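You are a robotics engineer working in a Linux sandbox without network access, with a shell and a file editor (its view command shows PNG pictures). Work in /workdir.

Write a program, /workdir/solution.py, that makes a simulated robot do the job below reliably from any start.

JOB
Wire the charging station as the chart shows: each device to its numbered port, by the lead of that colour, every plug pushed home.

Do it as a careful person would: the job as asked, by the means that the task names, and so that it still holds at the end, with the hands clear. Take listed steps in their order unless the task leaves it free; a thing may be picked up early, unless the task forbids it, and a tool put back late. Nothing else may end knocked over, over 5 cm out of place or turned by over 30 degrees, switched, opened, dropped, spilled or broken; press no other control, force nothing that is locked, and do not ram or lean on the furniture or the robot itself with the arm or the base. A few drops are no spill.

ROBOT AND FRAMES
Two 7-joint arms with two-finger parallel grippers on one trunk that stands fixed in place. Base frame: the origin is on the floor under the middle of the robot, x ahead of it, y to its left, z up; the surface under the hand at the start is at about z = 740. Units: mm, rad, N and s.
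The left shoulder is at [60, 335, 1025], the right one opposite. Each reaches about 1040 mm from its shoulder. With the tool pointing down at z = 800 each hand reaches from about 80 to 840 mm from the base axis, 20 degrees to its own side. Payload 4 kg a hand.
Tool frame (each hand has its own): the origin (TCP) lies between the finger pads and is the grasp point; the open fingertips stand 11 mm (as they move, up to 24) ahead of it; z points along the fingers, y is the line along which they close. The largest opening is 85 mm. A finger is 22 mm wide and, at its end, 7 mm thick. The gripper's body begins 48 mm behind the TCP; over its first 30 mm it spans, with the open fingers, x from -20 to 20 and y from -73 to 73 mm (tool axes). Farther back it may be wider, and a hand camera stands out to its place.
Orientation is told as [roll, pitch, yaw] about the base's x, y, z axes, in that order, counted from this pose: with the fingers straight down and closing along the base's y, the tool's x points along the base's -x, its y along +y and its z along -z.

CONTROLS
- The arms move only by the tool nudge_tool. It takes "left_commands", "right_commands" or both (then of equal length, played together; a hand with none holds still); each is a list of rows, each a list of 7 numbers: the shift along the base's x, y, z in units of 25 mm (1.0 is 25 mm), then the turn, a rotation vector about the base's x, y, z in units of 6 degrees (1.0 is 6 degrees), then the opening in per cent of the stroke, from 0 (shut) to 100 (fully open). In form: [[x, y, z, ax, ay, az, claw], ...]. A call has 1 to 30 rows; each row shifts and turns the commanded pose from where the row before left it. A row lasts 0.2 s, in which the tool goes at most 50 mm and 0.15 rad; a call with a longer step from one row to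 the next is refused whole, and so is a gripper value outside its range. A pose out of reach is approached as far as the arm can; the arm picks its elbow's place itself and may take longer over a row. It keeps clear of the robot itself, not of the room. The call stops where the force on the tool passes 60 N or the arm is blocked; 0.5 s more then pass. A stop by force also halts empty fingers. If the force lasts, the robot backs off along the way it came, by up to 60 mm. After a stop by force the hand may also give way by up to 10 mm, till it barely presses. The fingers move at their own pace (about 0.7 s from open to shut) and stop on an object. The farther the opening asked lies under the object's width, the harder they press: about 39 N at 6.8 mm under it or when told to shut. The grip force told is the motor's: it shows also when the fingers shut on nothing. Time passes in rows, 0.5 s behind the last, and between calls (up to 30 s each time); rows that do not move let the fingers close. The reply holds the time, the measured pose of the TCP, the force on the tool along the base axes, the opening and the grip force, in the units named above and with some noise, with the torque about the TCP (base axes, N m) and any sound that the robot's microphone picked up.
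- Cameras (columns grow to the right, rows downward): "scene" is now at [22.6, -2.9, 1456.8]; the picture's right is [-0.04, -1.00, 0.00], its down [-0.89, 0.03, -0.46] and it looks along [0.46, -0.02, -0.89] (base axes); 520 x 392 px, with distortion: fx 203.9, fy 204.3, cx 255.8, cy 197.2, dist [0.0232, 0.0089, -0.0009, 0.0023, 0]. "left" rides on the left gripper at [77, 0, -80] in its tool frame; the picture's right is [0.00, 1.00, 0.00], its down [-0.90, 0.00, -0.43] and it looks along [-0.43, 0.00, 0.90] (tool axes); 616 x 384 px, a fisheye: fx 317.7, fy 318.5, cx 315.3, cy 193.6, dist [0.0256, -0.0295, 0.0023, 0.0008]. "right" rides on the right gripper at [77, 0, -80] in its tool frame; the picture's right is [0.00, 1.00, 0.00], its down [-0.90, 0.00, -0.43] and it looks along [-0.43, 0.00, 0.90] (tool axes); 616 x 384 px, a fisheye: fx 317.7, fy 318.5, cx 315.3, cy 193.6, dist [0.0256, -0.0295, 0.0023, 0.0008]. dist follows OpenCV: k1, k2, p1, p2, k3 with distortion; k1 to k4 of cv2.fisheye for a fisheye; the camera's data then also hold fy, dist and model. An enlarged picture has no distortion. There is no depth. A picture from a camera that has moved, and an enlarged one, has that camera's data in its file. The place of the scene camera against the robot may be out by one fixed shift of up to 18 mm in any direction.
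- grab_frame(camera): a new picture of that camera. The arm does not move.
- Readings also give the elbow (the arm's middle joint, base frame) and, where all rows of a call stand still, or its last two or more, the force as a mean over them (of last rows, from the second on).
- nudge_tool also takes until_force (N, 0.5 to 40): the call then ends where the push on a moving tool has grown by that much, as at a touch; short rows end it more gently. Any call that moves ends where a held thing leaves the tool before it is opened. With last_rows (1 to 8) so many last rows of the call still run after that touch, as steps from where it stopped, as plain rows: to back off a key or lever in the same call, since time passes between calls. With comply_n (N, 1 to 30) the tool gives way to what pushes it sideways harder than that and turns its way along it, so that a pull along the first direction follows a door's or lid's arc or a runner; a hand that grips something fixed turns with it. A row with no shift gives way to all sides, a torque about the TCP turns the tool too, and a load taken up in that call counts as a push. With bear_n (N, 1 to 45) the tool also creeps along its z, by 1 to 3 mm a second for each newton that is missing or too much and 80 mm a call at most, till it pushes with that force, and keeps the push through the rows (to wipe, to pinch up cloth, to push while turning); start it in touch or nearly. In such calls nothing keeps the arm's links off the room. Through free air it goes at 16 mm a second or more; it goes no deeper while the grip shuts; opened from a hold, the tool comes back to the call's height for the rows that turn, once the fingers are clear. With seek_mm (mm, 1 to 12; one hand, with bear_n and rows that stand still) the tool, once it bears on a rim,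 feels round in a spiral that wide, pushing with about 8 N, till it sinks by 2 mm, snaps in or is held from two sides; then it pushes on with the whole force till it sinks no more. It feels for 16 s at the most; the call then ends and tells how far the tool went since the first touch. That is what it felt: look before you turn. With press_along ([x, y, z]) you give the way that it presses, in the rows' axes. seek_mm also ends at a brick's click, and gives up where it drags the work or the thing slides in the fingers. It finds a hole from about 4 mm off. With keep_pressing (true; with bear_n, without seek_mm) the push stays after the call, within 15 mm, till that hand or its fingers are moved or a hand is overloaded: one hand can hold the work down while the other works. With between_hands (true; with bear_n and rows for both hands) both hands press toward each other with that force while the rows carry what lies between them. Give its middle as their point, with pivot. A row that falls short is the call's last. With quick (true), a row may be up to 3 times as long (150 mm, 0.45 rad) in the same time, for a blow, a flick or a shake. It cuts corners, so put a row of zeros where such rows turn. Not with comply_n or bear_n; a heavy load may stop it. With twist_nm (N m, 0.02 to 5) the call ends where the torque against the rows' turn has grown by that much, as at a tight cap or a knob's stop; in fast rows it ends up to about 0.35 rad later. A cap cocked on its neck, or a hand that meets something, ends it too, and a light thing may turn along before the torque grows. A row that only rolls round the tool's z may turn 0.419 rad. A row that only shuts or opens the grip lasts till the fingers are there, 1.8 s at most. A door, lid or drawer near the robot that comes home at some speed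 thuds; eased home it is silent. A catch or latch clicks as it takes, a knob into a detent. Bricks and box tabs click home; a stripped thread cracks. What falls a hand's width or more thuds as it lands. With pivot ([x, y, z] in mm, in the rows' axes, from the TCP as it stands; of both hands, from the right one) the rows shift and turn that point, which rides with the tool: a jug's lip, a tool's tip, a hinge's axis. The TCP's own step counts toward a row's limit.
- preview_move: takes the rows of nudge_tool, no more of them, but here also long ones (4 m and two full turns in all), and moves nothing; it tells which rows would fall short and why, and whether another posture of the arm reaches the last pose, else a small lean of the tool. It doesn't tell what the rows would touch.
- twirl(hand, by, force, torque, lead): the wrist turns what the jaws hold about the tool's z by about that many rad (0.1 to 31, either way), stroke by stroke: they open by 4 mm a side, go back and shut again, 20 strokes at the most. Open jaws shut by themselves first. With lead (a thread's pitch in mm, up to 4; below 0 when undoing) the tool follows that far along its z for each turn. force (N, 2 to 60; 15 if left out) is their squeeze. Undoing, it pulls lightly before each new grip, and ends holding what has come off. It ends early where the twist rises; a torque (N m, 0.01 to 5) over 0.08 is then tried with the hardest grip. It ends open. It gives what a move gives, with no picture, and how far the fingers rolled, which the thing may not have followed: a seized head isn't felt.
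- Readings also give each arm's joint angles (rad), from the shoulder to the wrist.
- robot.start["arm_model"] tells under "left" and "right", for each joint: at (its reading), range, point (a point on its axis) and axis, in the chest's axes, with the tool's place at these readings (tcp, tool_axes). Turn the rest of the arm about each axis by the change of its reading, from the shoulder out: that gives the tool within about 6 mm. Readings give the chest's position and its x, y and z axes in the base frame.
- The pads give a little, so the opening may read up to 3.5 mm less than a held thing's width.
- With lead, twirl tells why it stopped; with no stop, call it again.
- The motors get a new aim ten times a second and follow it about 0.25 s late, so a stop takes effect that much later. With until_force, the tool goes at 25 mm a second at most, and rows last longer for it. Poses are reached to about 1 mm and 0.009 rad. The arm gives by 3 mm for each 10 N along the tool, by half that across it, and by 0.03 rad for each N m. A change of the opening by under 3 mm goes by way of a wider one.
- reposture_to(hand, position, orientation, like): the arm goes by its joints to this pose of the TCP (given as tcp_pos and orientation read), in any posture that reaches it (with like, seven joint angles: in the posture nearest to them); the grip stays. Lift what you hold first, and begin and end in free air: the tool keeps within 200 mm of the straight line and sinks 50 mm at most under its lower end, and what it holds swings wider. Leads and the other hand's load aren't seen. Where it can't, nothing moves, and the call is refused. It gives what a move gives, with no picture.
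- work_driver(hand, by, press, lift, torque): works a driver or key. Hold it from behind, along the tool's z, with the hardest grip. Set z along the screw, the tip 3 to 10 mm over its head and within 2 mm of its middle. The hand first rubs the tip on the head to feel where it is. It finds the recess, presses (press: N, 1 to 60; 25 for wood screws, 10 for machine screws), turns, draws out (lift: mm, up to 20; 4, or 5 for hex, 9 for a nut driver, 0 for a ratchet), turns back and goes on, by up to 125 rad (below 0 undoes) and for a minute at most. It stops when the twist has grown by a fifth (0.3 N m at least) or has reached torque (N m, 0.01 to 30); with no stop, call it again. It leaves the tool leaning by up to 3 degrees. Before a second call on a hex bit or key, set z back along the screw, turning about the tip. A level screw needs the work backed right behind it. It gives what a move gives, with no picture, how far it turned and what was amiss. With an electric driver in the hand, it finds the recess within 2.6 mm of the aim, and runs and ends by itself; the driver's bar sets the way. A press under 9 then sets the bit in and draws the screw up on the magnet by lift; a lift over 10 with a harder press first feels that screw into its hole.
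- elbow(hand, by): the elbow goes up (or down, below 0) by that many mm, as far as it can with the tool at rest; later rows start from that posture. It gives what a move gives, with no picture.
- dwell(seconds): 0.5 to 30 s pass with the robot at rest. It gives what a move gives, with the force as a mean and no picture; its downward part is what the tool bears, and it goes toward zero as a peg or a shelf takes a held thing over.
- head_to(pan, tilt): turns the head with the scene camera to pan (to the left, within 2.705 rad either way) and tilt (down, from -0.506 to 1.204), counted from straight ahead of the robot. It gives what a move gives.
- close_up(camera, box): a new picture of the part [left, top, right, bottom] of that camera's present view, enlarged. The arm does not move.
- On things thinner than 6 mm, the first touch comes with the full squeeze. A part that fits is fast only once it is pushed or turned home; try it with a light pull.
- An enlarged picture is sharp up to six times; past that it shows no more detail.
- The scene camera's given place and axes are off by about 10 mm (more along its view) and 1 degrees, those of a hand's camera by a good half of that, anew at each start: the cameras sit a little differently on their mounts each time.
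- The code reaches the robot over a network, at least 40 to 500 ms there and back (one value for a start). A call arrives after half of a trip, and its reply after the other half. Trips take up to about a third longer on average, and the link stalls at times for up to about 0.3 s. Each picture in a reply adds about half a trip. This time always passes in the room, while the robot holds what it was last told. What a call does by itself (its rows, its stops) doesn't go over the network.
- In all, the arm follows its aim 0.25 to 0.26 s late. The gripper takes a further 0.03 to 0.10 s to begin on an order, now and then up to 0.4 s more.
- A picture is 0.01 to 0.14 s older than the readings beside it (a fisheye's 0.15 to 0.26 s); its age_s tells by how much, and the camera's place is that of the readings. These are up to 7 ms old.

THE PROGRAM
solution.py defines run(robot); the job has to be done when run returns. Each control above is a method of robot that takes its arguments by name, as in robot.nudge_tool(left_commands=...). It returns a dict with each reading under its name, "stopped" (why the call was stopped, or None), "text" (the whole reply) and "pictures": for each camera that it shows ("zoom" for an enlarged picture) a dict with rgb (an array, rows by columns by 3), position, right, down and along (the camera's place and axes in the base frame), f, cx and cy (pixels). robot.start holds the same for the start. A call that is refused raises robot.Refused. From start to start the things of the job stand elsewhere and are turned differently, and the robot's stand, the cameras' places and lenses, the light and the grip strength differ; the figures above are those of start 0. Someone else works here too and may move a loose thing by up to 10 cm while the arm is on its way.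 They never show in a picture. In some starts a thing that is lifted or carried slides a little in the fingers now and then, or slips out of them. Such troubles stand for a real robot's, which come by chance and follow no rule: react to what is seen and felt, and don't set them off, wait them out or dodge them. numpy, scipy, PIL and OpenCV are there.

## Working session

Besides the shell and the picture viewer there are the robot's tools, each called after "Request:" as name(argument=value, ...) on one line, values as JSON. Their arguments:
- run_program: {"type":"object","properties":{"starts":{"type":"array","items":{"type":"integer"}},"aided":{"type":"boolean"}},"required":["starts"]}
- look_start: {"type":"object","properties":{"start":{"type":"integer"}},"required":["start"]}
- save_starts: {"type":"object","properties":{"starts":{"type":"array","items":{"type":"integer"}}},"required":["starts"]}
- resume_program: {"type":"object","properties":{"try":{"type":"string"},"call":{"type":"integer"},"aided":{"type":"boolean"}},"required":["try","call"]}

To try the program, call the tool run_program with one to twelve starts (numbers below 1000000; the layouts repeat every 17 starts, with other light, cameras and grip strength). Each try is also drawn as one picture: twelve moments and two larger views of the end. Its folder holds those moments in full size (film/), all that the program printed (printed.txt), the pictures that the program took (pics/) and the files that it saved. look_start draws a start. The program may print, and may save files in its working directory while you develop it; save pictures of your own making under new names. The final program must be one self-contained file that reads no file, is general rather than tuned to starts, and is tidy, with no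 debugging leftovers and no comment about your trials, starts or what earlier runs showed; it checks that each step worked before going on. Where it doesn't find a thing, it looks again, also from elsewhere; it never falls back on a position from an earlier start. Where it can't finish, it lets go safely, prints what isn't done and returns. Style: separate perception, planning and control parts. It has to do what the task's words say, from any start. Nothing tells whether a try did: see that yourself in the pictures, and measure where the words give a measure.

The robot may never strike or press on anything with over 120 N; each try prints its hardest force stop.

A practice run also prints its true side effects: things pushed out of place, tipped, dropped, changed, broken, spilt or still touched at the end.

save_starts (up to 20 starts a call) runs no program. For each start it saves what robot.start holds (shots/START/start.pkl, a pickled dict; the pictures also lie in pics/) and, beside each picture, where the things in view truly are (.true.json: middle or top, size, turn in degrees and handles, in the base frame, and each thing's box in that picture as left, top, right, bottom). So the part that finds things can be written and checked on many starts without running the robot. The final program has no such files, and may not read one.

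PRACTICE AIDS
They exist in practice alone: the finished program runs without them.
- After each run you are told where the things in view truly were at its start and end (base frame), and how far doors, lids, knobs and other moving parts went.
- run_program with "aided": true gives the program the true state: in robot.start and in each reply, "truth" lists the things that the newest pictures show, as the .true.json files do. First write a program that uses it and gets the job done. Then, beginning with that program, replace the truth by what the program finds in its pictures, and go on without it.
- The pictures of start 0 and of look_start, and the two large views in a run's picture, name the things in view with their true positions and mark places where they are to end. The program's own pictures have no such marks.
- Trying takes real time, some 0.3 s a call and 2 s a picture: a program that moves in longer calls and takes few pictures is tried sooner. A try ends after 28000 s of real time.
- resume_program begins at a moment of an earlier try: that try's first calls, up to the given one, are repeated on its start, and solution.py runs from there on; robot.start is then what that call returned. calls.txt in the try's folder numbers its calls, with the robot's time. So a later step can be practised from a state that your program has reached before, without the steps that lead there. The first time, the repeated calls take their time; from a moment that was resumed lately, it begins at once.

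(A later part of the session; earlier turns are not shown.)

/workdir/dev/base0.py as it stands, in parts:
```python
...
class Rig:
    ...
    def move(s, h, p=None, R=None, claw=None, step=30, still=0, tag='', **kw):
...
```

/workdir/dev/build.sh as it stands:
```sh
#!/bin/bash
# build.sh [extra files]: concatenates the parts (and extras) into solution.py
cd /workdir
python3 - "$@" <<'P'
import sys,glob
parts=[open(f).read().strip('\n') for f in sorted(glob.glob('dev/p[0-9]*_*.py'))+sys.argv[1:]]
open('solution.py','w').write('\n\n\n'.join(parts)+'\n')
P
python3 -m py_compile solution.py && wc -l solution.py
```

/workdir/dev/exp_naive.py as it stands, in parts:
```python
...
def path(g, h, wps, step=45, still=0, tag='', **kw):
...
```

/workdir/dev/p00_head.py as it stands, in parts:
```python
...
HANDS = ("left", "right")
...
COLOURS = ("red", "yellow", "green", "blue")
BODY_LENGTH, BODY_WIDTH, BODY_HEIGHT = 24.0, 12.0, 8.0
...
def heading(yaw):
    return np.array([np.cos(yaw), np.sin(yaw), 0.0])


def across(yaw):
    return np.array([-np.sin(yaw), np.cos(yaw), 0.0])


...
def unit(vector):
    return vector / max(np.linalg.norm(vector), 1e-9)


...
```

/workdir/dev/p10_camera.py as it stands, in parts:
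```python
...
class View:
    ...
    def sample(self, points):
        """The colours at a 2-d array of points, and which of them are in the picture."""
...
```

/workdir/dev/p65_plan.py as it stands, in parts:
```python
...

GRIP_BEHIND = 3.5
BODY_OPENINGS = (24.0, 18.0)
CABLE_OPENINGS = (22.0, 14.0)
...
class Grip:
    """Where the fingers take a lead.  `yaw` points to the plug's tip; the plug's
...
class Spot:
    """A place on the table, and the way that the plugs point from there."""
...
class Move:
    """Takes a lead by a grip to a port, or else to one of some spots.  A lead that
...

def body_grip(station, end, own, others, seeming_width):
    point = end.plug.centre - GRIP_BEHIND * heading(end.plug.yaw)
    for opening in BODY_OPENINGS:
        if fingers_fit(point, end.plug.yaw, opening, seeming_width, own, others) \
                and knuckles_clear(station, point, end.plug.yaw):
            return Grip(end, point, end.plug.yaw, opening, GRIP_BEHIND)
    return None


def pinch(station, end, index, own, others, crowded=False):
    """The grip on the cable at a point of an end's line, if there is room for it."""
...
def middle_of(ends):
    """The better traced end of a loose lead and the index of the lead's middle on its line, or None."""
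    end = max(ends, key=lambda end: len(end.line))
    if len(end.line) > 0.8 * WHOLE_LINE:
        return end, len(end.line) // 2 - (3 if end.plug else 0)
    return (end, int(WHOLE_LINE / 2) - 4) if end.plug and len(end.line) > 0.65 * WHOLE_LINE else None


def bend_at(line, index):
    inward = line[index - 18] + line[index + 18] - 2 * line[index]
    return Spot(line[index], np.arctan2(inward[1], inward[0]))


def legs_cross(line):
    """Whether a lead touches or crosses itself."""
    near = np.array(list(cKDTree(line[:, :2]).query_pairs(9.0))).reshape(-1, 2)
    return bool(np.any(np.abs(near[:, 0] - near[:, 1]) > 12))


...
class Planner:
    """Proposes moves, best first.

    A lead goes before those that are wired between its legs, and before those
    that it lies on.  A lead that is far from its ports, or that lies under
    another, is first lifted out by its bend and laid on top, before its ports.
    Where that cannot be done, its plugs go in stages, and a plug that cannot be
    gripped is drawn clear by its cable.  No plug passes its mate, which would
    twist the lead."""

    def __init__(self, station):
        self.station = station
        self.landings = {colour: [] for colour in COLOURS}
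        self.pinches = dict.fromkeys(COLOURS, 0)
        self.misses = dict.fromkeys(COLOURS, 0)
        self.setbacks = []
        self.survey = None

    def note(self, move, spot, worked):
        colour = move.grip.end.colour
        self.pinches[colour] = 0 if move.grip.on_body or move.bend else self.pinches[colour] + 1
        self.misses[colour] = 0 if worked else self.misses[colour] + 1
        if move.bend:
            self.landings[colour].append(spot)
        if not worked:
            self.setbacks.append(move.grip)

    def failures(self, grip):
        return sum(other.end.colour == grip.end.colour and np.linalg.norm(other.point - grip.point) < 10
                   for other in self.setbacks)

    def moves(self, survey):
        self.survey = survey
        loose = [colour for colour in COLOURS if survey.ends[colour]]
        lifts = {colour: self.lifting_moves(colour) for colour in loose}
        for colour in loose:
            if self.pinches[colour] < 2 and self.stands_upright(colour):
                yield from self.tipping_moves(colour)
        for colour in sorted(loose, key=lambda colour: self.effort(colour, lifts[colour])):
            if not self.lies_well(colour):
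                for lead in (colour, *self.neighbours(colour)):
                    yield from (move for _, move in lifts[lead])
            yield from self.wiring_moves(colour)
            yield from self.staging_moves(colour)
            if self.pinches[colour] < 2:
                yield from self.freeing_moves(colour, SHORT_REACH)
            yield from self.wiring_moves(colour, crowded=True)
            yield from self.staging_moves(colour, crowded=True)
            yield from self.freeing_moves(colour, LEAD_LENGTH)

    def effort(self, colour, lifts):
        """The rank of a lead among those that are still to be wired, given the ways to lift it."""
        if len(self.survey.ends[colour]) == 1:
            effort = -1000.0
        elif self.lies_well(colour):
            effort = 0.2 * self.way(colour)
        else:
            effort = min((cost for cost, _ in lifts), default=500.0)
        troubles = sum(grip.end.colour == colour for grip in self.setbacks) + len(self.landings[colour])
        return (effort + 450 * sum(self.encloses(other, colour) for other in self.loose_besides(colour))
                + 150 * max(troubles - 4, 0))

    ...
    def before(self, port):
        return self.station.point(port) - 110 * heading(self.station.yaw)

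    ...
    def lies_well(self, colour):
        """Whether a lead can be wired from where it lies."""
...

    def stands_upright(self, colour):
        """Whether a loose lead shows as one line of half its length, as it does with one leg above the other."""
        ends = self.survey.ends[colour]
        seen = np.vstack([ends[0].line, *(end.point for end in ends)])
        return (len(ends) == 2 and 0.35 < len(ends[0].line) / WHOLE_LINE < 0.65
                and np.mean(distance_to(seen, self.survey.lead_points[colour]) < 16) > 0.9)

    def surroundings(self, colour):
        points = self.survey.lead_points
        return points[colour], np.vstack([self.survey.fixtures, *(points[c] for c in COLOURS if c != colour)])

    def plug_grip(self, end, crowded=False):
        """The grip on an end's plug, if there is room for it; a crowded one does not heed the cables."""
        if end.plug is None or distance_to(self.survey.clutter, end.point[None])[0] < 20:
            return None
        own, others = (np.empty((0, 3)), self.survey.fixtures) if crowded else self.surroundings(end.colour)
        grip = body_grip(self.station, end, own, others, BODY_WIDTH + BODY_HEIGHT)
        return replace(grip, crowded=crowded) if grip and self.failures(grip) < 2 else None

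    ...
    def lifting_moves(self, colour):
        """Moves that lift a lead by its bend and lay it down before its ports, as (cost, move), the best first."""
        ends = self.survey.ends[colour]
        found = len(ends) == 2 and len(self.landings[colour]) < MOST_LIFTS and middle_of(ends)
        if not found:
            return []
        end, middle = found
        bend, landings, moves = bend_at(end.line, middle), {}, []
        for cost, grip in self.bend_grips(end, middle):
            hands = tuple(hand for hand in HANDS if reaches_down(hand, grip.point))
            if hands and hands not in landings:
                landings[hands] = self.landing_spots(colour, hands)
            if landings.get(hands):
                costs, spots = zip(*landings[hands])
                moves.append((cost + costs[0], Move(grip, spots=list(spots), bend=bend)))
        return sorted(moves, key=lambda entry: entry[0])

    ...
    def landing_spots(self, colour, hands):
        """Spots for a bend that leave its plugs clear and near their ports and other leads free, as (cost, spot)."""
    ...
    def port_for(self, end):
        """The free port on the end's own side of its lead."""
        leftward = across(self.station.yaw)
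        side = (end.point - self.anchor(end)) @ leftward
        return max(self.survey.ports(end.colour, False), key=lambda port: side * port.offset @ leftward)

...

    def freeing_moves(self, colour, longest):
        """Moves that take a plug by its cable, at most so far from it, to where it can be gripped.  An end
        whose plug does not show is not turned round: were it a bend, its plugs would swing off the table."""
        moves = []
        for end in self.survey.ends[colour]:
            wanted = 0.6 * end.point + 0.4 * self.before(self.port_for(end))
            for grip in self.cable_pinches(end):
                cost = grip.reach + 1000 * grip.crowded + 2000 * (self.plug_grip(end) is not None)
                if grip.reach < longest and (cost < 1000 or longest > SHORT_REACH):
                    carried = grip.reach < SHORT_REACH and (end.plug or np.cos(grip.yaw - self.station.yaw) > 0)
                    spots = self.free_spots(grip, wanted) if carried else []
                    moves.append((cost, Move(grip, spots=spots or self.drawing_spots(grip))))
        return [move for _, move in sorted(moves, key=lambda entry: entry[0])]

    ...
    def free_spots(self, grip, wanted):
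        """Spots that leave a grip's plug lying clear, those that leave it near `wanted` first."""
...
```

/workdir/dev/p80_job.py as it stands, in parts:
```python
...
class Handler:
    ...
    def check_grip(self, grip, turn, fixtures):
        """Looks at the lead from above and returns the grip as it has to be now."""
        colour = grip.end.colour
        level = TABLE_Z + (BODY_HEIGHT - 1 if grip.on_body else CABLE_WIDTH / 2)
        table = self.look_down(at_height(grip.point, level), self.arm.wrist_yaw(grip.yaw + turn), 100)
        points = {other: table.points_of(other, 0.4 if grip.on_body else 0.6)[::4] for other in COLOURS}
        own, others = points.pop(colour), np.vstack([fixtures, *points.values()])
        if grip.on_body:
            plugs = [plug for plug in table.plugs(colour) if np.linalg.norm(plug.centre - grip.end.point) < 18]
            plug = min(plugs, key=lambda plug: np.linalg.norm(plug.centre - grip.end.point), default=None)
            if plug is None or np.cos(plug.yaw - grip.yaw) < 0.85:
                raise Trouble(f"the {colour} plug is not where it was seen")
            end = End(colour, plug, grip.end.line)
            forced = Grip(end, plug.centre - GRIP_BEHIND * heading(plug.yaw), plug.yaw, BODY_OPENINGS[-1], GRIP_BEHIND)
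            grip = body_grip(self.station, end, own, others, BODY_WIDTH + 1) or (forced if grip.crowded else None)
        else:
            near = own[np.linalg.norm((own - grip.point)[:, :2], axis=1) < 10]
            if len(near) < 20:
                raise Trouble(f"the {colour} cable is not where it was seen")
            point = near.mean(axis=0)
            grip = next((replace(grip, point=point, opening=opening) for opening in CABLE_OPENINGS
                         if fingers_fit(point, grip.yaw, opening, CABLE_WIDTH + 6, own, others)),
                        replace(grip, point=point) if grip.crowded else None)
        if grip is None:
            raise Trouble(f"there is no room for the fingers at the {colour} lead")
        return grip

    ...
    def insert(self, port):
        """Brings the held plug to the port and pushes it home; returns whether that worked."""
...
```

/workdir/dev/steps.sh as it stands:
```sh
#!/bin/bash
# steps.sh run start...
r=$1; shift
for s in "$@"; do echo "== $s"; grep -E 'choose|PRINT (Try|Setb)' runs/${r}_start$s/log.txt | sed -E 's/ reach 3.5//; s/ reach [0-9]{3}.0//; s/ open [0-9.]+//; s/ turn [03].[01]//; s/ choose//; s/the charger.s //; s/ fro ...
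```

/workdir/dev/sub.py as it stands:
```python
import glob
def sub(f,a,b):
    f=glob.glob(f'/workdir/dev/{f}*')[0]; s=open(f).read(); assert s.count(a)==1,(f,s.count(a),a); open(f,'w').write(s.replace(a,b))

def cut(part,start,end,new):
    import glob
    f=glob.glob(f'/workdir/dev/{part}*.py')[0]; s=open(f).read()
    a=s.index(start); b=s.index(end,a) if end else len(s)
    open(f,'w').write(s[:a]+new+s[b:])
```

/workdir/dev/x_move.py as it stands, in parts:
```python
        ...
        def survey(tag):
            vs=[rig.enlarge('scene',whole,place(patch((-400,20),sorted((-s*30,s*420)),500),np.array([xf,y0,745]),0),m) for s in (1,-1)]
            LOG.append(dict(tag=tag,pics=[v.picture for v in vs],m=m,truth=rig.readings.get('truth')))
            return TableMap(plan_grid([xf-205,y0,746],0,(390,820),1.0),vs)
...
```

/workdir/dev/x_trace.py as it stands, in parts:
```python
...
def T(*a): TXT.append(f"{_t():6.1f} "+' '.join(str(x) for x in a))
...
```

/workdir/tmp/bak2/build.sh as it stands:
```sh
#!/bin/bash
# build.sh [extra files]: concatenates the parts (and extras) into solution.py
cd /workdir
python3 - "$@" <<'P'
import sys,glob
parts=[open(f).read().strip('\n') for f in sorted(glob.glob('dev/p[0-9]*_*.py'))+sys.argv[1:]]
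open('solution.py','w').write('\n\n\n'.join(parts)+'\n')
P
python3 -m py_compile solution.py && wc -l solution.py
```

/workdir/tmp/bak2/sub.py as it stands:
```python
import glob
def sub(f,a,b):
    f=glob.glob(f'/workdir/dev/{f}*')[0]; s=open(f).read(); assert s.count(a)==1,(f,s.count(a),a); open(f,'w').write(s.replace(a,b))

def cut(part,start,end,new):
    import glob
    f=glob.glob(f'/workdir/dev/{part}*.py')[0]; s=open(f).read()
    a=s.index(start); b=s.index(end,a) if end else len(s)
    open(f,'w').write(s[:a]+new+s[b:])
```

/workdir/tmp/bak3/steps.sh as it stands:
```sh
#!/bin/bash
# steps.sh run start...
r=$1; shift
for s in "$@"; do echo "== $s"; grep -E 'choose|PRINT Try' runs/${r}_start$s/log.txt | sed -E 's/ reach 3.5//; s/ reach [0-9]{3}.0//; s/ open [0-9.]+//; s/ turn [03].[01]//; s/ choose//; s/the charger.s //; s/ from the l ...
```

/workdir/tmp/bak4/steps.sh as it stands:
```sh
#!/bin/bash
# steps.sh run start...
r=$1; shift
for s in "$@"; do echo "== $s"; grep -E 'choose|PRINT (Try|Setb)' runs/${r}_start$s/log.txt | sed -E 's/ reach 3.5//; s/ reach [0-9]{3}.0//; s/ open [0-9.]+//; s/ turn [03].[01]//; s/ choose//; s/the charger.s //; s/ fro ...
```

```bash
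cd /workdir && rm -rf tmp/bak5 && cp -r dev tmp/bak5 && cat > tmp/e2.py <<'E'
import sys; sys.path.insert(0,'/workdir/dev')
from sub import *
sub('p65','''GRIP_BEHIND = 3.5
''','''GRIP_BEHIND, GRIP_AHEAD = 3.5, 9.0
''')
sub('p65','''def body_grip(station, end, own, others, seeming_width):
    point = end.plug.centre - GRIP_BEHIND * heading(end.plug.yaw)
''','''def body_grip(station, end, own, others, seeming_width, reach):
    point = end.plug.centre - reach * heading(end.plug.yaw)
''')
sub('p65','return Grip(end, point, end.plug.yaw, opening, GRIP_BEHIND)','return Grip(end, point, end.plug.yaw, opening, reach)')
sub('p65','''    Where that cannot be done, its plugs go in stages, and a plug that cannot be
    gripped is drawn clear by its cable.  No plug passes its mate, which would
    twist the lead."""''','''    Where that cannot be done, its plugs go in stages, and a plug that cannot be
    gripped is drawn clear by its front half or its cable.  No plug passes its
    mate, which would twist the lead."""''')
sub('p65','''        self.setbacks = []
        self.survey = None
''','''        self.history = []
        self.setbacks = []
        self.survey = None
''')
sub('p65','''        colour = move.grip.end.colour
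        self.pinches[colour] =''','''        colour = move.grip.end.colour
        self.history.append(move)
        self.pinches[colour] =''')
sub('p65','''    def failures(self, grip):
''','''    def tried(self, colour, kind):
        """How many moves of a kind have been made with a lead."""
        return sum(move.grip.end.colour == colour and bool(kind(move)) for move in self.history)

    def failures(self, grip):
''')
sub('p65','''            if self.pinches[colour] < 2 and self.stands_upright(colour):
''','''            if self.stands_upright(colour) and self.tried(colour, lambda move: move.upright) < 2:
''')
sub('p65','''            if self.pinches[colour] < 2:
                yield from self.freeing_moves''','''            if self.tried(colour, lambda move: move.grip.reach < 0) < 3:
                yield from self.parting_moves(colour)
            if self.pinches[colour] < 2:
                yield from self.freeing_moves''')
sub('p65','''        elif self.lies_well(colour):
            effort =''','''        elif self.lies_well(colour) or self.stays_twisted(colour):
            effort =''')
sub('p65','''    def stands_upright(self, colour):
''','''    def stays_twisted(self, colour):
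        """Whether a lead's legs still cross after it has been let hang to part them."""
        return (any(legs_cross(end.line) for end in self.survey.ends[colour])
                and self.tried(colour, lambda move: move.bend and legs_cross(move.grip.end.line)) >= 2)

    def stands_upright(self, colour):
''')
sub('p65','''    def plug_grip(self, end, crowded=False):''','''    def plug_grip(self, end, crowded=False, reach=GRIP_BEHIND):''')
sub('p65','others, BODY_WIDTH + BODY_HEIGHT)','others, BODY_WIDTH + BODY_HEIGHT, reach)')
sub('p65','''        if not found:
            return []
''','''        if not found or self.stays_twisted(colour):
            return []
''')
sub('p65','''    def freeing_moves(self, colour, longest):
''','''    def near_by(self, end):
        """A place a little way from an end, towards its port."""
        return 0.6 * end.point + 0.4 * self.before(self.port_for(end))

    def parting_moves(self, colour):
        """Moves that take a hemmed-in plug by its front half and lay it clear."""
        grips = [self.plug_grip(end, reach=-GRIP_AHEAD) for end in self.survey.ends[colour] if not self.plug_grip(end)]
        return [Move(grip, spots=self.free_spots(grip, self.near_by(grip.end))) for grip in grips if grip]

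    def freeing_moves(self, colour, longest):
''')
sub('p65','''            wanted = 0.6 * end.point + 0.4 * self.before(self.port_for(end))
''','')
sub('p65','spots = self.free_spots(grip, wanted) if carried else []','spots = self.free_spots(grip, self.near_by(end)) if carried else []')
sub('p80','''            forced = Grip(end, plug.centre - GRIP_BEHIND * heading(plug.yaw), plug.yaw, BODY_OPENINGS[-1], GRIP_BEHIND)
            grip = body_grip(self.station, end, own, others, BODY_WIDTH + 1) or (forced if grip.crowded else None)
''','''            forced = Grip(end, plug.centre - grip.reach * heading(plug.yaw), plug.yaw, BODY_OPENINGS[-1], grip.reach)
            fitting = body_grip(self.station, end, own, others, BODY_WIDTH + 1, grip.reach)
            grip = fitting or (forced if grip.crowded else None)
''')
E
python3 tmp/e2.py && cat > dev/x_stress.py <<'E'
# Practice only: twists a lead on purpose, or lays one on edge, and lets the job sort it out.
import random
RND=random.Random(); MODE=RND.choice(MODES) if 'MODES' in globals() else RND.choice(['twist','edge'])
LEFT={'twist':2,'edge':2}; DONE=set()
_moves=Planner.moves
def moves(self,survey):
    global LEAST_SLANT
    self.survey=survey; LEAST_SLANT=0.7
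    for c in COLOURS:
        ends=survey.ends[c]
        if LEFT[MODE] and c not in DONE and len(ends)==2 and self.landings[c] and self.lies_well(c):
            DONE.add(c); LEFT[MODE]-=1; T('choose INJECT',MODE,c)
            if MODE=='twist':
                for a,b in RND.sample([ends,ends[::-1]],2):
                    way=unit((b.point-a.point)*[1,1,0]); yaw=b.plug.yaw+0.45*np.sign(way@across(b.plug.yaw))
                    yield Move(self.plug_grip(a),spots=[Spot(b.point+RND.uniform(22,45)*way-RND.uniform(0,15)*heading(b.plug.yaw),yaw)])
            else:
                end,m=middle_of(ends); own,others=self.surroundings(c); bend=bend_at(end.line,m)
                spots=[s for _,s in self.landing_spots(c,HANDS)]
                LEAST_SLANT=0.0
                for i in RND.sample([m-16,m+16,m-15,m+15],4):
                    g=pinch(self.station,end,i,own,others)
                    if g: yield Move(g,spots=spots,bend=bend)
                LEAST_SLANT=0.7
    yield from _moves(self,survey)
Planner.moves=moves
MOST_STEPS=50
E
dev/build.sh dev/x_trace.py dev/x_stress.py; awk 'length>120' dev/p*.py; grep -n "body_grip(" dev/p*.py
```

```text
2046 solution.py
dev/p65_plan.py:84:def body_grip(station, end, own, others, seeming_width, reach):
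dev/p65_plan.py:279:        grip = body_grip(self.station, end, own, others, BODY_WIDTH + BODY_HEIGHT, reach)
dev/p80_job.py:252:            fitting = body_grip(self.station, end, own, others, BODY_WIDTH + 1, grip.reach)
```

Request:
run_program(starts=[0,1,2,3,6,7,8,9,10,11,15,16], aided=true)

```text
start 0: the program ran to its end; ended at 1009 s after 545 calls; force stops 0; side effects: none; picture: runs/037_start0/film.png
truly, at the start (base frame, mm): red lead middle [265.0, -112.0, 745.0]; red plug middle [348.0, -22.0, 744.0], turned -57.0 degrees; red plug middle [380.0, -76.0, 745.0], turned -58.0 degrees; blue lead middle [308.0, -244.0, 742.0]; blue plug middle [427.0, -261.0, 744.0], turned -112.0 degrees; blue plug middle [406.0, -313.0, 744.0], turned -112.0 degrees; yellow lead middle [325.0, 72.0, 742.0]; yellow plug middle [445.0, 73.0, 744.0], turned -103.0 degrees; yellow plug middle [433.0, 18.0, 744.0], turned -103.0 degrees; green lead middle [298.0, -110.0, 742.0]; green plug middle [417.0, -126.0, 744.0], turned -112.0 degrees; green plug middle [395.0, -179.0, 744.0], turned -109.0 degrees; pocket router middle [539.0, -295.0, 768.0], turned -90.0 degrees; power bank middle [540.0, 75.0, 768.0], turned -90.0 degrees; loan phone middle [562.0, 175.0, 768.0], turned -90.0 degrees; travel speaker middle [533.0, -195.0, 775.0], turned -90.0 degrees
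truly, at the end (base frame, mm): red lead middle [373.0, 67.0, 753.0]; red plug middle [478.0, 174.0, 768.0], turned -90.0 degrees; red plug middle [478.0, -41.0, 768.0], turned -90.0 degrees; blue lead middle [363.0, 30.0, 755.0]; blue plug middle [478.0, 74.0, 768.0], turned -90.0 degrees; blue plug middle [478.0, -6.0, 768.0], turned -90.0 degrees; yellow lead middle [363.0, -153.0, 755.0]; yellow plug middle [478.0, -114.0, 768.0], turned -90.0 degrees; yellow plug middle [478.0, -194.0, 768.0], turned -90.0 degrees; green lead middle [374.0, -185.0, 754.0]; green plug middle [478.0, -78.0, 768.0], turned -90.0 degrees; green plug middle [478.0, -294.0, 768.0], turned -90.0 degrees; wide rocker middle [332.0, 532.0, 744.0], turned -94.0 degrees; scrap tray middle [285.0, -530.0, 755.0], turned -90.0 degrees; switch module middle [246.0, 554.0, 752.0], turned -86.0 degrees; switch module middle [246.0, 501.0, 752.0], turned -93.0 degrees
All eight plugs are home.

start 1: the program ran to its end; ended at 981 s after 523 calls; force stops 0; side effects: none; picture: runs/037_start1/film.png
truly, at the start (base frame, mm): red lead middle [312.0, -16.0, 742.0]; red plug middle [411.0, 45.0, 744.0], turned -73.0 degrees; red plug middle [436.0, -5.0, 744.0], turned -75.0 degrees; blue lead middle [374.0, -288.0, 742.0]; blue plug middle [482.0, -238.0, 744.0], turned -79.0 degrees; blue plug middle [493.0, -293.0, 744.0], turned -79.0 degrees; yellow lead middle [379.0, 158.0, 742.0]; yellow plug middle [488.0, 207.0, 744.0], turned -79.0 degrees; yellow plug middle [499.0, 152.0, 744.0], turned -79.0 degrees; green lead middle [300.0, -34.0, 745.0]; green plug middle [431.0, -49.0, 744.0], turned -100.0 degrees; green plug middle [383.0, -102.0, 744.0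], turned -105.0 degrees; pocket router middle [589.0, -245.0, 768.0], turned -90.0 degrees; travel speaker middle [583.0, -145.0, 775.0], turned -90.0 degrees; power bank middle [590.0, 125.0, 768.0], turned -90.0 degrees; loan phone middle [612.0, 225.0, 768.0], turned -90.0 degrees
truly, at the end (base frame, mm): red lead middle [423.0, 115.0, 754.0]; red plug middle [528.0, 224.0, 768.0], turned -90.0 degrees; red plug middle [528.0, 8.0, 768.0], turned -90.0 degrees; blue lead middle [413.0, 83.0, 755.0]; blue plug middle [528.0, 124.0, 768.0], turned -90.0 degrees; blue plug middle [528.0, 44.0, 768.0], turned -90.0 degrees; yellow lead middle [413.0, -96.0, 755.0]; yellow plug middle [528.0, -63.0, 768.0], turned -90.0 degrees; yellow plug middle [528.0, -144.0, 768.0], turned -90.0 degrees; green lead middle [424.0, -136.0, 753.0]; green plug middle [528.0, -28.0, 768.0], turned -90.0 degrees; green plug middle [528.0, -244.0, 768.0], turned -90.0 degrees; switch module middle [296.0, 551.0, 752.0], turned -93.0 degrees; scrap tray middle [335.0, -480.0, 755.0], turned -90.0 degrees; switch module middle [296.0, 604.0, 752.0], turned -86.0 degrees; earpiece speaker middle [350.0, -610.0, 749.0], turned -90.0 degrees
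All eight plugs are home.

start 2: the program ran to its end; ended at 900 s after 493 calls; force stops 0; side effects: none; picture: runs/037_start2/film.png
truly, at the start (base frame, mm): red lead middle [431.0, 156.0, 742.0]; red plug middle [548.0, 184.0, 744.0], turned -90.0 degrees; red plug middle [547.0, 128.0, 744.0], turned -90.0 degrees; blue lead middle [371.0, -118.0, 742.0]; blue plug middle [489.0, -95.0, 744.0], turned -92.0 degrees; blue plug middle [487.0, -151.0, 744.0], turned -92.0 degrees; yellow lead middle [451.0, 256.0, 742.0]; yellow plug middle [564.0, 295.0, 744.0], turned -84.0 degrees; yellow plug middle [570.0, 240.0, 744.0], turned -84.0 degrees; green lead middle [467.0, -16.0, 742.0]; green plug middle [575.0, 37.0, 744.0], turned -77.0 degrees; green plug middle [587.0, -17.0, 744.0], turned -77.0 degrees; travel speaker middle [683.0, -95.0, 775.0], turned -90.0 degrees; pocket router middle [689.0, -195.0, 768.0], turned -90.0 degrees; power bank middle [690.0, 175.0, 768.0], turned -90.0 degrees; scrap tray middle [435.0, -430.0, 755.0], turned -90.0 degrees
truly, at the end (base frame, mm): red lead middle [524.0, 166.0, 754.0]; red plug middle [628.0, 276.0, 768.0], turned -90.0 degrees; red plug middle [628.0, 58.0, 768.0], turned -90.0 degrees; blue lead middle [513.0, 130.0, 755.0]; blue plug middle [628.0, 176.0, 768.0], turned -90.0 degrees; blue plug middle [628.0, 94.0, 768.0], turned -90.0 degrees; yellow lead middle [513.0, -50.0, 755.0]; yellow plug middle [628.0, -14.0, 768.0], turned -90.0 degrees; yellow plug middle [628.0, -95.0, 768.0], turned -90.0 degrees; green lead middle [524.0, -85.0, 754.0]; green plug middle [628.0, 22.0, 768.0], turned -90.0 degrees; green plug middle [628.0, -194.0, 768.0], turned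 -90.0 degrees; switch module middle [396.0, 601.0, 752.0], turned -93.0 degrees; earpiece speaker middle [450.0, -560.0, 749.0], turned -90.0 degrees; switch module middle [396.0, 654.0, 752.0], turned -86.0 degrees; cover frame middle [430.0, 460.0, 747.0], turned -92.0 degrees
All eight plugs are home.

start 3: the program ran to its end; ended at 1102 s after 518 calls; force stops 0; side effects: none; picture: runs/037_start3/film.png
truly, at the start (base frame, mm): red lead middle [360.0, -22.0, 742.0]; red plug middle [477.0, 4.0, 744.0], turned -91.0 degrees; red plug middle [476.0, -52.0, 744.0], turned -91.0 degrees; blue lead middle [323.0, -348.0, 742.0]; blue plug middle [419.0, -276.0, 744.0], turned -67.0 degrees; blue plug middle [441.0, -328.0, 744.0], turned -67.0 degrees; yellow lead middle [375.0, 75.0, 742.0]; yellow plug middle [479.0, 134.0, 744.0], turned -74.0 degrees; yellow plug middle [495.0, 80.0, 744.0], turned -74.0 degrees; green lead middle [353.0, -191.0, 742.0]; green plug middle [445.0, -115.0, 744.0], turned -64.0 degrees; green plug middle [469.0, -165.0, 744.0], turned -64.0 degrees; power bank middle [590.0, 25.0, 768.0], turned -90.0 degrees; loan phone middle [612.0, 125.0, 768.0], turned -90.0 degrees; pocket router middle [589.0, -345.0, 768.0], turned -90.0 degrees; travel speaker middle [583.0, -245.0, 775.0], turned -90.0 degrees
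truly, at the end (base frame, mm): red lead middle [424.0, 16.0, 754.0]; red plug middle [528.0, 125.0, 768.0], turned -90.0 degrees; red plug middle [528.0, -92.0, 768.0], turned -90.0 degrees; blue lead middle [413.0, -13.0, 755.0]; blue plug middle [528.0, 25.0, 768.0], turned -90.0 degrees; blue plug middle [528.0, -56.0, 768.0], turned -90.0 degrees; yellow lead middle [413.0, -201.0, 755.0]; yellow plug middle [528.0, -164.0, 768.0], turned -90.0 degrees; yellow plug middle [528.0, -245.0, 768.0], turned -90.0 degrees; green lead middle [424.0, -236.0, 754.0]; green plug middle [528.0, -128.0, 768.0], turned -90.0 degrees; green plug middle [528.0, -345.0, 768.0], turned -90.0 degrees; switch module middle [296.0, 557.0, 752.0], turned -92.0 degrees; switch module middle [296.0, 504.0, 752.0], turned -86.0 degrees; scrap tray middle [335.0, -580.0, 755.0], turned -90.0 degrees; switch module middle [296.0, 610.0, 752.0], turned -85.0 degrees
All eight plugs are home.

start 6: the program ran to its end; ended at 884 s after 505 calls; force stops 0; side effects: none; picture: runs/037_start6/film.png
truly, at the start (base frame, mm): red lead middle [286.0, 31.0, 742.0]; red plug middle [390.0, 91.0, 744.0], turned -74.0 degrees; red plug middle [406.0, 37.0, 744.0], turned -74.0 degrees; blue lead middle [332.0, -299.0, 742.0]; blue plug middle [413.0, -211.0, 744.0], turned -56.0 degrees; blue plug middle [444.0, -257.0, 744.0], turned -56.0 degrees; yellow lead middle [327.0, 147.0, 742.0]; yellow plug middle [425.0, 216.0, 744.0], turned -68.0 degrees; yellow plug middle [446.0, 164.0, 744.0], turned -68.0 degrees; green lead middle [319.0, -172.0, 742.0]; green plug middle [424.0, -114.0, 744.0], turned -75.0 degrees; green plug middle [439.0, -168.0,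 744.0], turned -75.0 degrees; power bank middle [540.0, 125.0, 768.0], turned -90.0 degrees; loan phone middle [562.0, 225.0, 768.0], turned -90.0 degrees; travel speaker middle [533.0, -145.0, 775.0], turned -90.0 degrees; pocket router middle [539.0, -245.0, 768.0], turned -90.0 degrees
truly, at the end (base frame, mm): red lead middle [374.0, 116.0, 754.0]; red plug middle [478.0, 225.0, 768.0], turned -90.0 degrees; red plug middle [478.0, 8.0, 768.0], turned -90.0 degrees; blue lead middle [364.0, 71.0, 755.0]; blue plug middle [478.0, 125.0, 768.0], turned -90.0 degrees; blue plug middle [478.0, 44.0, 768.0], turned -90.0 degrees; yellow lead middle [363.0, -96.0, 755.0]; yellow plug middle [478.0, -64.0, 768.0], turned -90.0 degrees; yellow plug middle [478.0, -145.0, 768.0], turned -90.0 degrees; green lead middle [374.0, -135.0, 754.0]; green plug middle [478.0, -28.0, 768.0], turned -90.0 degrees; green plug middle [478.0, -244.0, 768.0], turned -90.0 degrees; wide rocker middle [332.0, 518.0, 744.0], turned -93.0 degrees; wide rocker middle [332.0, 582.0, 744.0], turned -94.0 degrees; switch module middle [246.0, 551.0, 752.0], turned -93.0 degrees; earpiece speaker middle [300.0, -610.0, 749.0], turned -90.0 degrees
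All eight plugs are home.

start 7: the program ran to its end; ended at 921 s after 578 calls; force stops 0; side effects: none; picture: runs/037_start7/film.png
truly, at the start (base frame, mm): red lead middle [310.0, 57.0, 742.0]; red plug middle [427.0, 86.0, 744.0], turned -89.0 degrees; red plug middle [428.0, 30.0, 744.0], turned -89.0 degrees; blue lead middle [258.0, -240.0, 742.0]; blue plug middle [347.0, -160.0, 744.0], turned -62.0 degrees; blue plug middle [374.0, -209.0, 744.0], turned -62.0 degrees; yellow lead middle [293.0, 259.0, 742.0]; yellow plug middle [411.0, 235.0, 744.0], turned -115.0 degrees; yellow plug middle [388.0, 185.0, 744.0], turned -115.0 degrees; green lead middle [311.0, -58.0, 742.0]; green plug middle [427.0, -86.0, 744.0], turned -117.0 degrees; green plug middle [402.0, -136.0, 744.0], turned -117.0 degrees; pocket router middle [539.0, -245.0, 768.0], turned -90.0 degrees; travel speaker middle [533.0, -145.0, 775.0], turned -90.0 degrees; power bank middle [540.0, 125.0, 768.0], turned -90.0 degrees; loan phone middle [562.0, 225.0, 768.0], turned -90.0 degrees
truly, at the end (base frame, mm): red lead middle [373.0, 116.0, 754.0]; red plug middle [478.0, 225.0, 768.0], turned -90.0 degrees; red plug middle [478.0, 8.0, 768.0], turned -90.0 degrees; blue lead middle [363.0, 89.0, 755.0]; blue plug middle [478.0, 125.0, 768.0], turned -90.0 degrees; blue plug middle [478.0, 44.0, 768.0], turned -90.0 degrees; yellow lead middle [364.0, -98.0, 755.0]; yellow plug middle [478.0, -64.0, 768.0], turned -90.0 degrees; yellow plug middle [478.0, -145.0, 768.0], turned -90.0 degrees; green lead middle [374.0, -135.0, 753.0]; green plug middle [478.0, -28.0, 768.0], turned -90.0 degrees; green plug middle [478.0, -245.0, 768.0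], turned -90.0 degrees; wide rocker middle [332.0, 518.0, 744.0], turned -93.0 degrees; wide rocker middle [332.0, 582.0, 744.0], turned -94.0 degrees; earpiece speaker middle [300.0, -610.0, 749.0], turned -90.0 degrees; scrap tray middle [285.0, -480.0, 755.0], turned -90.0 degrees
All eight plugs are home.

start 8: the program ran to its end; ended at 907 s after 480 calls; force stops 0; side effects: none; picture: runs/037_start8/film.png
truly, at the start (base frame, mm): red lead middle [431.0, 30.0, 742.0]; red plug middle [510.0, 120.0, 744.0], turned -55.0 degrees; red plug middle [542.0, 75.0, 744.0], turned -55.0 degrees; blue lead middle [351.0, -201.0, 742.0]; blue plug middle [469.0, -182.0, 744.0], turned -94.0 degrees; blue plug middle [465.0, -238.0, 744.0], turned -94.0 degrees; yellow lead middle [378.0, 240.0, 742.0]; yellow plug middle [497.0, 227.0, 744.0], turned -110.0 degrees; yellow plug middle [478.0, 174.0, 744.0], turned -110.0 degrees; green lead middle [424.0, -116.0, 742.0]; green plug middle [541.0, -89.0, 744.0], turned -91.0 degrees; green plug middle [540.0, -145.0, 744.0], turned -91.0 degrees; power bank middle [640.0, 125.0, 768.0], turned -90.0 degrees; loan phone middle [662.0, 225.0, 768.0], turned -90.0 degrees; cover frame middle [510.0, 410.0, 747.0], turned -87.0 degrees; travel speaker middle [633.0, -145.0, 775.0], turned -90.0 degrees
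truly, at the end (base frame, mm): red lead middle [474.0, 116.0, 754.0]; red plug middle [578.0, 225.0, 768.0], turned -90.0 degrees; red plug middle [578.0, 8.0, 768.0], turned -90.0 degrees; blue lead middle [463.0, 90.0, 755.0]; blue plug middle [578.0, 125.0, 768.0], turned -90.0 degrees; blue plug middle [578.0, 44.0, 768.0], turned -90.0 degrees; yellow lead middle [463.0, -105.0, 755.0]; yellow plug middle [578.0, -64.0, 768.0], turned -90.0 degrees; yellow plug middle [578.0, -145.0, 768.0], turned -90.0 degrees; green lead middle [474.0, -136.0, 753.0]; green plug middle [578.0, -28.0, 768.0], turned -90.0 degrees; green plug middle [578.0, -244.0, 768.0], turned -90.0 degrees; switch module middle [346.0, 551.0, 752.0], turned -93.0 degrees; switch module middle [346.0, 604.0, 752.0], turned -86.0 degrees; scrap tray middle [385.0, -480.0, 755.0], turned -90.0 degrees; earpiece speaker middle [400.0, -610.0, 749.0], turned -90.0 degrees
All eight plugs are home.

start 9: the program ran to its end; ended at 989 s after 547 calls; force stops 0; side effects: none; picture: runs/037_start9/film.png
truly, at the start (base frame, mm): red lead middle [352.0, 45.0, 743.0]; red plug middle [448.0, 118.0, 744.0], turned -65.0 degrees; red plug middle [470.0, 65.0, 744.0], turned -66.0 degrees; blue lead middle [316.0, -141.0, 742.0]; blue plug middle [434.0, -162.0, 744.0], turned -114.0 degrees; blue plug middle [412.0, -213.0, 744.0], turned -114.0 degrees; yellow lead middle [386.0, 234.0, 742.0]; yellow plug middle [502.0, 267.0, 744.0], turned -87.0 degrees; yellow plug middle [504.0, 211.0, 744.0], turned -87.0 degrees; green lead middle [333.0, 33.0, 744.0]; green plug middle [451.0, 13.0, 745.0], turned -113.0 degrees; green plug middle [428.0, -39.0, 744.0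], turned -113.0 degrees; power bank middle [590.0, 125.0, 768.0], turned -90.0 degrees; loan phone middle [612.0, 225.0, 768.0], turned -90.0 degrees; pocket router middle [589.0, -245.0, 768.0], turned -90.0 degrees; travel speaker middle [583.0, -145.0, 775.0], turned -90.0 degrees
truly, at the end (base frame, mm): red lead middle [423.0, 116.0, 754.0]; red plug middle [528.0, 224.0, 768.0], turned -90.0 degrees; red plug middle [528.0, 8.0, 768.0], turned -90.0 degrees; blue lead middle [414.0, 71.0, 755.0]; blue plug middle [528.0, 124.0, 768.0], turned -90.0 degrees; blue plug middle [528.0, 44.0, 768.0], turned -90.0 degrees; yellow lead middle [413.0, -100.0, 754.0]; yellow plug middle [528.0, -64.0, 768.0], turned -90.0 degrees; yellow plug middle [528.0, -145.0, 768.0], turned -90.0 degrees; green lead middle [424.0, -137.0, 754.0]; green plug middle [528.0, -28.0, 768.0], turned -90.0 degrees; green plug middle [528.0, -244.0, 768.0], turned -90.0 degrees; switch module middle [296.0, 551.0, 752.0], turned -93.0 degrees; switch module middle [296.0, 604.0, 752.0], turned -86.0 degrees; scrap tray middle [335.0, -480.0, 755.0], turned -90.0 degrees; wide rocker middle [382.0, 518.0, 744.0], turned -93.0 degrees
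All eight plugs are home.

start 10: the program ran to its end; ended at 1184 s after 570 calls; force stops 0; side effects: none; picture: runs/037_start10/film.png
truly, at the start (base frame, mm): red lead middle [363.0, 62.0, 743.0]; red plug middle [471.0, 12.0, 744.0], turned -127.0 degrees; red plug middle [439.0, -31.0, 744.0], turned -128.0 degrees; blue lead middle [281.0, -210.0, 742.0]; blue plug middle [395.0, -247.0, 744.0], turned -122.0 degrees; blue plug middle [366.0, -295.0, 744.0], turned -122.0 degrees; yellow lead middle [366.0, 111.0, 743.0]; yellow plug middle [482.0, 116.0, 744.0], turned -97.0 degrees; yellow plug middle [481.0, 79.0, 744.0], turned -99.0 degrees; green lead middle [376.0, -99.0, 742.0]; green plug middle [491.0, -65.0, 744.0], turned -87.0 degrees; green plug middle [493.0, -121.0, 744.0], turned -87.0 degrees; pocket router middle [589.0, -345.0, 768.0], turned -90.0 degrees; travel speaker middle [583.0, -245.0, 775.0], turned -90.0 degrees; power bank middle [590.0, 25.0, 768.0], turned -90.0 degrees; loan phone middle [612.0, 125.0, 768.0], turned -90.0 degrees
truly, at the end (base frame, mm): red lead middle [423.0, 13.0, 754.0]; red plug middle [528.0, 125.0, 768.0], turned -90.0 degrees; red plug middle [528.0, -91.0, 768.0], turned -90.0 degrees; blue lead middle [413.0, -18.0, 755.0]; blue plug middle [528.0, 25.0, 768.0], turned -90.0 degrees; blue plug middle [528.0, -55.0, 768.0], turned -90.0 degrees; yellow lead middle [413.0, -201.0, 755.0]; yellow plug middle [528.0, -164.0, 768.0], turned -90.0 degrees; yellow plug middle [528.0, -244.0, 768.0], turned -90.0 degrees; green lead middle [424.0, -235.0, 754.0]; green plug middle [528.0, -128.0, 768.0], turned -90.0 degrees; green plug middle [528.0, -344.0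, 768.0], turned -90.0 degrees; switch module middle [296.0, 557.0, 752.0], turned -92.0 degrees; switch module middle [296.0, 504.0, 752.0], turned -86.0 degrees; scrap tray middle [335.0, -580.0, 755.0], turned -90.0 degrees; switch module middle [296.0, 610.0, 752.0], turned -85.0 degrees
All eight plugs are home.

start 11: the program ran to its end; ended at 1246 s after 674 calls; force stops 0; side effects: none; picture: runs/037_start11/film.png
truly, at the start (base frame, mm): red lead middle [372.0, 58.0, 742.0]; red plug middle [486.0, 95.0, 744.0], turned -86.0 degrees; red plug middle [491.0, 39.0, 744.0], turned -86.0 degrees; blue lead middle [380.0, -169.0, 742.0]; blue plug middle [495.0, -134.0, 744.0], turned -86.0 degrees; blue plug middle [498.0, -190.0, 744.0], turned -86.0 degrees; yellow lead middle [375.0, 290.0, 742.0]; yellow plug middle [487.0, 246.0, 744.0], turned -125.0 degrees; yellow plug middle [455.0, 201.0, 744.0], turned -125.0 degrees; green lead middle [416.0, -54.0, 742.0]; green plug middle [531.0, -24.0, 744.0], turned -89.0 degrees; green plug middle [532.0, -80.0, 744.0], turned -89.0 degrees; travel speaker middle [633.0, -95.0, 775.0], turned -90.0 degrees; pocket router middle [639.0, -195.0, 768.0], turned -90.0 degrees; power bank middle [640.0, 175.0, 768.0], turned -90.0 degrees; scrap tray middle [385.0, -430.0, 755.0], turned -90.0 degrees
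truly, at the end (base frame, mm): red lead middle [473.0, 167.0, 752.0]; red plug middle [578.0, 276.0, 767.0], turned -89.0 degrees; red plug middle [578.0, 58.0, 768.0], turned -90.0 degrees; blue lead middle [463.0, 130.0, 753.0]; blue plug middle [578.0, 175.0, 766.0], turned -90.0 degrees; blue plug middle [578.0, 94.0, 768.0], turned -90.0 degrees; yellow lead middle [463.0, -47.0, 757.0]; yellow plug middle [578.0, -95.0, 768.0], turned 90.0 degrees; yellow plug middle [578.0, -14.0, 768.0], turned 90.0 degrees; green lead middle [474.0, -86.0, 754.0]; green plug middle [578.0, 22.0, 768.0], turned -90.0 degrees; green plug middle [578.0, -194.0, 768.0], turned -90.0 degrees; switch module middle [346.0, 601.0, 752.0], turned -93.0 degrees; earpiece speaker middle [400.0, -560.0, 749.0], turned -90.0 degrees; cover frame middle [380.0, 460.0, 747.0], turned -92.0 degrees; switch module middle [346.0, 654.0, 752.0], turned -86.0 degrees
All eight plugs are home.

start 15: the program ran to its end; ended at 821 s after 489 calls; force stops 0; side effects: none; picture: runs/037_start15/film.png
truly, at the start (base frame, mm): red lead middle [358.0, 170.0, 742.0]; red plug middle [478.0, 168.0, 744.0], turned -105.0 degrees; red plug middle [464.0, 114.0, 744.0], turned -105.0 degrees; blue lead middle [362.0, -131.0, 742.0]; blue plug middle [478.0, -161.0, 744.0], turned -118.0 degrees; blue plug middle [452.0, -210.0, 744.0], turned -118.0 degrees; yellow lead middle [373.0, 273.0, 742.0]; yellow plug middle [493.0, 267.0, 744.0], turned -106.0 degrees; yellow plug middle [478.0, 213.0, 744.0], turned -106.0 degrees; green lead middle [330.0, 67.0, 742.0]; green plug middle [449.0, 51.0, 744.0], turned -111.0 degrees; green plug middle [429.0, -1.0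, 744.0], turned -111.0 degrees; travel speaker middle [583.0, -95.0, 775.0], turned -90.0 degrees; pocket router middle [589.0, -195.0, 768.0], turned -90.0 degrees; power bank middle [590.0, 175.0, 768.0], turned -90.0 degrees; charging chart middle [794.0, 40.0, 873.0], turned -90.0 degrees
truly, at the end (base frame, mm): red lead middle [424.0, 167.0, 753.0]; red plug middle [528.0, 275.0, 768.0], turned -90.0 degrees; red plug middle [528.0, 58.0, 768.0], turned -90.0 degrees; blue lead middle [413.0, 130.0, 754.0]; blue plug middle [528.0, 175.0, 768.0], turned -90.0 degrees; blue plug middle [528.0, 94.0, 768.0], turned -90.0 degrees; yellow lead middle [413.0, -49.0, 755.0]; yellow plug middle [528.0, -14.0, 768.0], turned -90.0 degrees; yellow plug middle [528.0, -94.0, 768.0], turned -90.0 degrees; green lead middle [424.0, -87.0, 754.0]; green plug middle [528.0, 22.0, 768.0], turned -90.0 degrees; green plug middle [528.0, -195.0, 768.0], turned -90.0 degrees; earpiece speaker middle [350.0, -560.0, 749.0], turned -90.0 degrees; switch module middle [296.0, 601.0, 752.0], turned -93.0 degrees; wide rocker middle [382.0, 568.0, 744.0], turned -93.0 degrees; cover frame middle [330.0, 460.0, 747.0], turned -92.0 degrees
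All eight plugs are home.

start 16: the program ran to its end; ended at 889 s after 502 calls; force stops 0; side effects: none; picture: runs/037_start16/film.png
truly, at the start (base frame, mm): red lead middle [425.0, -32.0, 742.0]; red plug middle [500.0, 62.0, 744.0], turned -52.0 degrees; red plug middle [534.0, 17.0, 744.0], turned -52.0 degrees; blue lead middle [338.0, -170.0, 743.0]; blue plug middle [434.0, -94.0, 744.0], turned -65.0 degrees; blue plug middle [454.0, -147.0, 744.0], turned -64.0 degrees; yellow lead middle [415.0, 204.0, 742.0]; yellow plug middle [520.0, 262.0, 744.0], turned -75.0 degrees; yellow plug middle [535.0, 208.0, 744.0], turned -75.0 degrees; green lead middle [415.0, -161.0, 742.0]; green plug middle [510.0, -88.0, 744.0], turned -66.0 degrees; green plug middle [533.0, -139.0, 744.0], turned -66.0 degrees; power bank middle [640.0, 125.0, 768.0], turned -90.0 degrees; loan phone middle [662.0, 225.0, 768.0], turned -90.0 degrees; cover frame middle [510.0, 410.0, 747.0], turned -87.0 degrees; socket module middle [625.0, 425.0, 754.0], turned -86.0 degrees
truly, at the end (base frame, mm): red lead middle [474.0, 116.0, 754.0]; red plug middle [578.0, 224.0, 768.0], turned -90.0 degrees; red plug middle [578.0, 8.0, 768.0], turned -90.0 degrees; blue lead middle [464.0, 71.0, 755.0]; blue plug middle [578.0, 124.0, 768.0], turned -90.0 degrees; blue plug middle [578.0, 44.0, 768.0], turned -90.0 degrees; yellow lead middle [463.0, -102.0, 755.0]; yellow plug middle [578.0, -64.0, 768.0], turned -90.0 degrees; yellow plug middle [578.0, -145.0, 768.0], turned -90.0 degrees; green lead middle [474.0, -136.0, 754.0]; green plug middle [578.0, -28.0, 768.0], turned -90.0 degrees; green plug middle [578.0, -245.0, 768.0], turned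 -90.0 degrees; switch module middle [346.0, 551.0, 752.0], turned -93.0 degrees; switch module middle [346.0, 604.0, 752.0], turned -86.0 degrees; scrap tray middle [385.0, -480.0, 755.0], turned -90.0 degrees; earpiece speaker middle [400.0, -610.0, 749.0], turned -90.0 degrees
All eight plugs are home.
```

```bash
cd /workdir; dev/steps.sh 037 11 10 3; for s in 0 1 2 6 7 8 9 15 16; do echo -n "$s: "; grep -E 'INJECT|TIP|Setback|reach -9' runs/037_start$s/log.txt | sed -E 's/ +/ /g; s/choose //' | cut -c1-70 | tr '\n' ';'; echo; done; grep -E 'inspect' runs/037_start11/log.txt
```

```text
== 11
67 L green [-61 -64] -> port 3;116 R green [ -56 -120] -> device 4;164 L red [-102 0] -> port 2;211 L red [-59 86] -> device 1;261 R blue [-297 -213] -> ([-296, 75], -0.15) LIFT;316 INJECT edge blue;316 L blue [-264 29] -> ([-295, 148], -0.45) LIFT;370 L blue [-127 20] -> device 2;417 L blue [-145 2] -> port 1;464 L yellow [-284 301] -> ([-287, -91], -0.15) LIFT;516 INJECT edge yellow;516 R yellow [-242 -124] -> ([-279, -59], -0.3) LIFT;570 R yellow [-154 -136] reach -9.0 -> ([-97, -153], -0.27);576 !the yellow plug is not where it was seen.;582 R yellow [-204 -122] reach 35.0 -> ([-132, -97], 0.05);620 R yellow [-191 -70] -> port 4;627 !the yellow plug is not where it was seen.;635 R yellow [-191 -70] -> port 4;642 !the yellow plug is not where it was seen.;650 L yellow [-203 -65] reach -9.0 -> ([-169, -36], 0.4);655 !the yellow plug is not where it was seen.;662 L yellow [-202 -65] reach -9.0 -> ([-169, -36], 0.4);668 !the yellow plug is not where it was seen.;675 R yellow [-151 -87] -> device 3 CROWDED;679 !the yellow plug is not where it was seen.;686 R yellow [-151 -87] -> device 3 CROWDED;692 !the yellow plug is not where it was seen.;699 R yellow [ -45 -124] -> ([-84, -182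], 1.89);715 !the R arm did not arrive: FORCE;729 R yellow [-156 -108] -> ([-156, -108], -0.51) TIP;733 !there is no room for the fingers at the yellow lead.;740 R yellow [-138 -118] reach 99.0 -> ([-138, -118], -0.5) TIP;744 !there is no room for the fingers at the yellow lead.;751 R yellow [ -58 -135] -> port 4 CROWDED;792 R yellow [-273 -68] -> ([-287, -155], 0.15) LIFT;843 R yellow [-278 -162] -> ([-271, -28], -0.45) LIFT;898 R yellow [-269 -41] -> ([-296, -76], 0.15) LIFT;950 R yellow [-284 -84] -> ([-296, -108], 0.3) LIFT;1002 R yellow [ -77 -113] -> device 3;1046 R yellow [-50 -71] -> port 4;

== 10
89 R green [-248 10] -> ([-287, -75], -0.3) LIFT;148 INJECT edge green;148 R green [-234 -53] -> ([-279, -84], -0.3) LIFT;204 R green [-275 -80] -> ([-279, 27], -0.45) LIFT;262 R green [-93 -11] -> port 3;310 R green [ -90 -116] -> device 4;361 L red [-226 175] -> ([-295, 107], 0.0) LIFT;426 INJECT edge red;426 L red [-247 77] -> ([-287, 171], -0.15) LIFT;488 L red [-271 172] -> ([-295, 59], 0.0) LIFT;547 R red [-112 32] -> port 2;596 L red [-62 119] -> device 1;614 !the fingers did not close on the red lead alone.;623 L red [-61 120] -> device 1;683 L blue [-331 -51] -> ([-296, 67], -0.15) LIFT;749 R blue [-108 0] -> port 1;798 L blue [-65 114] -> device 2;848 R yellow [-265 242] -> ([-279, -60], -0.3) LIFT;905 R yellow [-81 -73] -> port 4;952 R yellow [ -91 -164] -> device 3;

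== 3
96 R red [-66 58] -> port 2;150 L red [-57 116] -> device 1;207 R green [-97 -5] -> port 3;261 R green [-36 -64] -> device 4;317 L yellow [-251 168] -> ([-296, -148], 0.45) LIFT;385 INJECT twist yellow;385 R yellow [-145 -19] -> ([-92, -117], 0.05);424 L blue [-299 -256] -> ([-287, 92], 0.15) LIFT;489 R blue [-291 95] -> ([-279, 60], 0.3) LIFT;553 INJECT twist blue;553 L blue [-86 68] -> ([-119, 198], 0.76);594 R blue [-266 67] -> ([-271, 27], 0.45) LIFT;652 L blue [-129 158] -> device 2;703 R blue [-65 50] -> port 1;752 L yellow [-286 -156] -> ([-296, -116], 0.3) LIFT;814 R yellow [-122 -21] -> port 4;865 R yellow [ -67 -132] -> device 3;

0:  120.9 INJECT twist red; 367.2 INJECT twist yellow;
1:  312.1 INJECT edge yellow; 422.5 INJECT edge blue;
2:  316.3 INJECT twist blue; 410.0 INJECT twist yellow;
6:  299.6 INJECT edge yellow; 407.9 INJECT edge blue;
7:  290.2 INJECT edge yellow; 401.3 INJECT edge blue;
8:  323.0 INJECT edge blue; 537.0 INJECT edge yellow;
9:  260.7 INJECT edge green; 508.4 INJECT edge blue;
15:  286.6 INJECT twist blue; 372.3 INJECT twist yellow;
16:  213.4 INJECT edge blue; 411.2 INJECT edge yellow;
1099.1 inspect device 1 from the left [-10.91  -0.42] 0.99
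1113.1 inspect device 2 from the left [-11.59  -0.79] 0.97
1127.4 inspect the charger's port 1 [-11.43  -0.55] 0.96
1146.5 inspect the charger's port 2 [-11.42  -0.94] 0.96
1164.0 inspect the charger's port 3 [-11.69  -0.7 ] 0.98
1187.2 inspect device 4 from the left [-11.29   0.44] 1.0
1205.2 inspect device 3 from the left [-10.86   0.04] 1.0
1224.5 inspect the charger's port 4 [-11.86   0.03] 0.96
```

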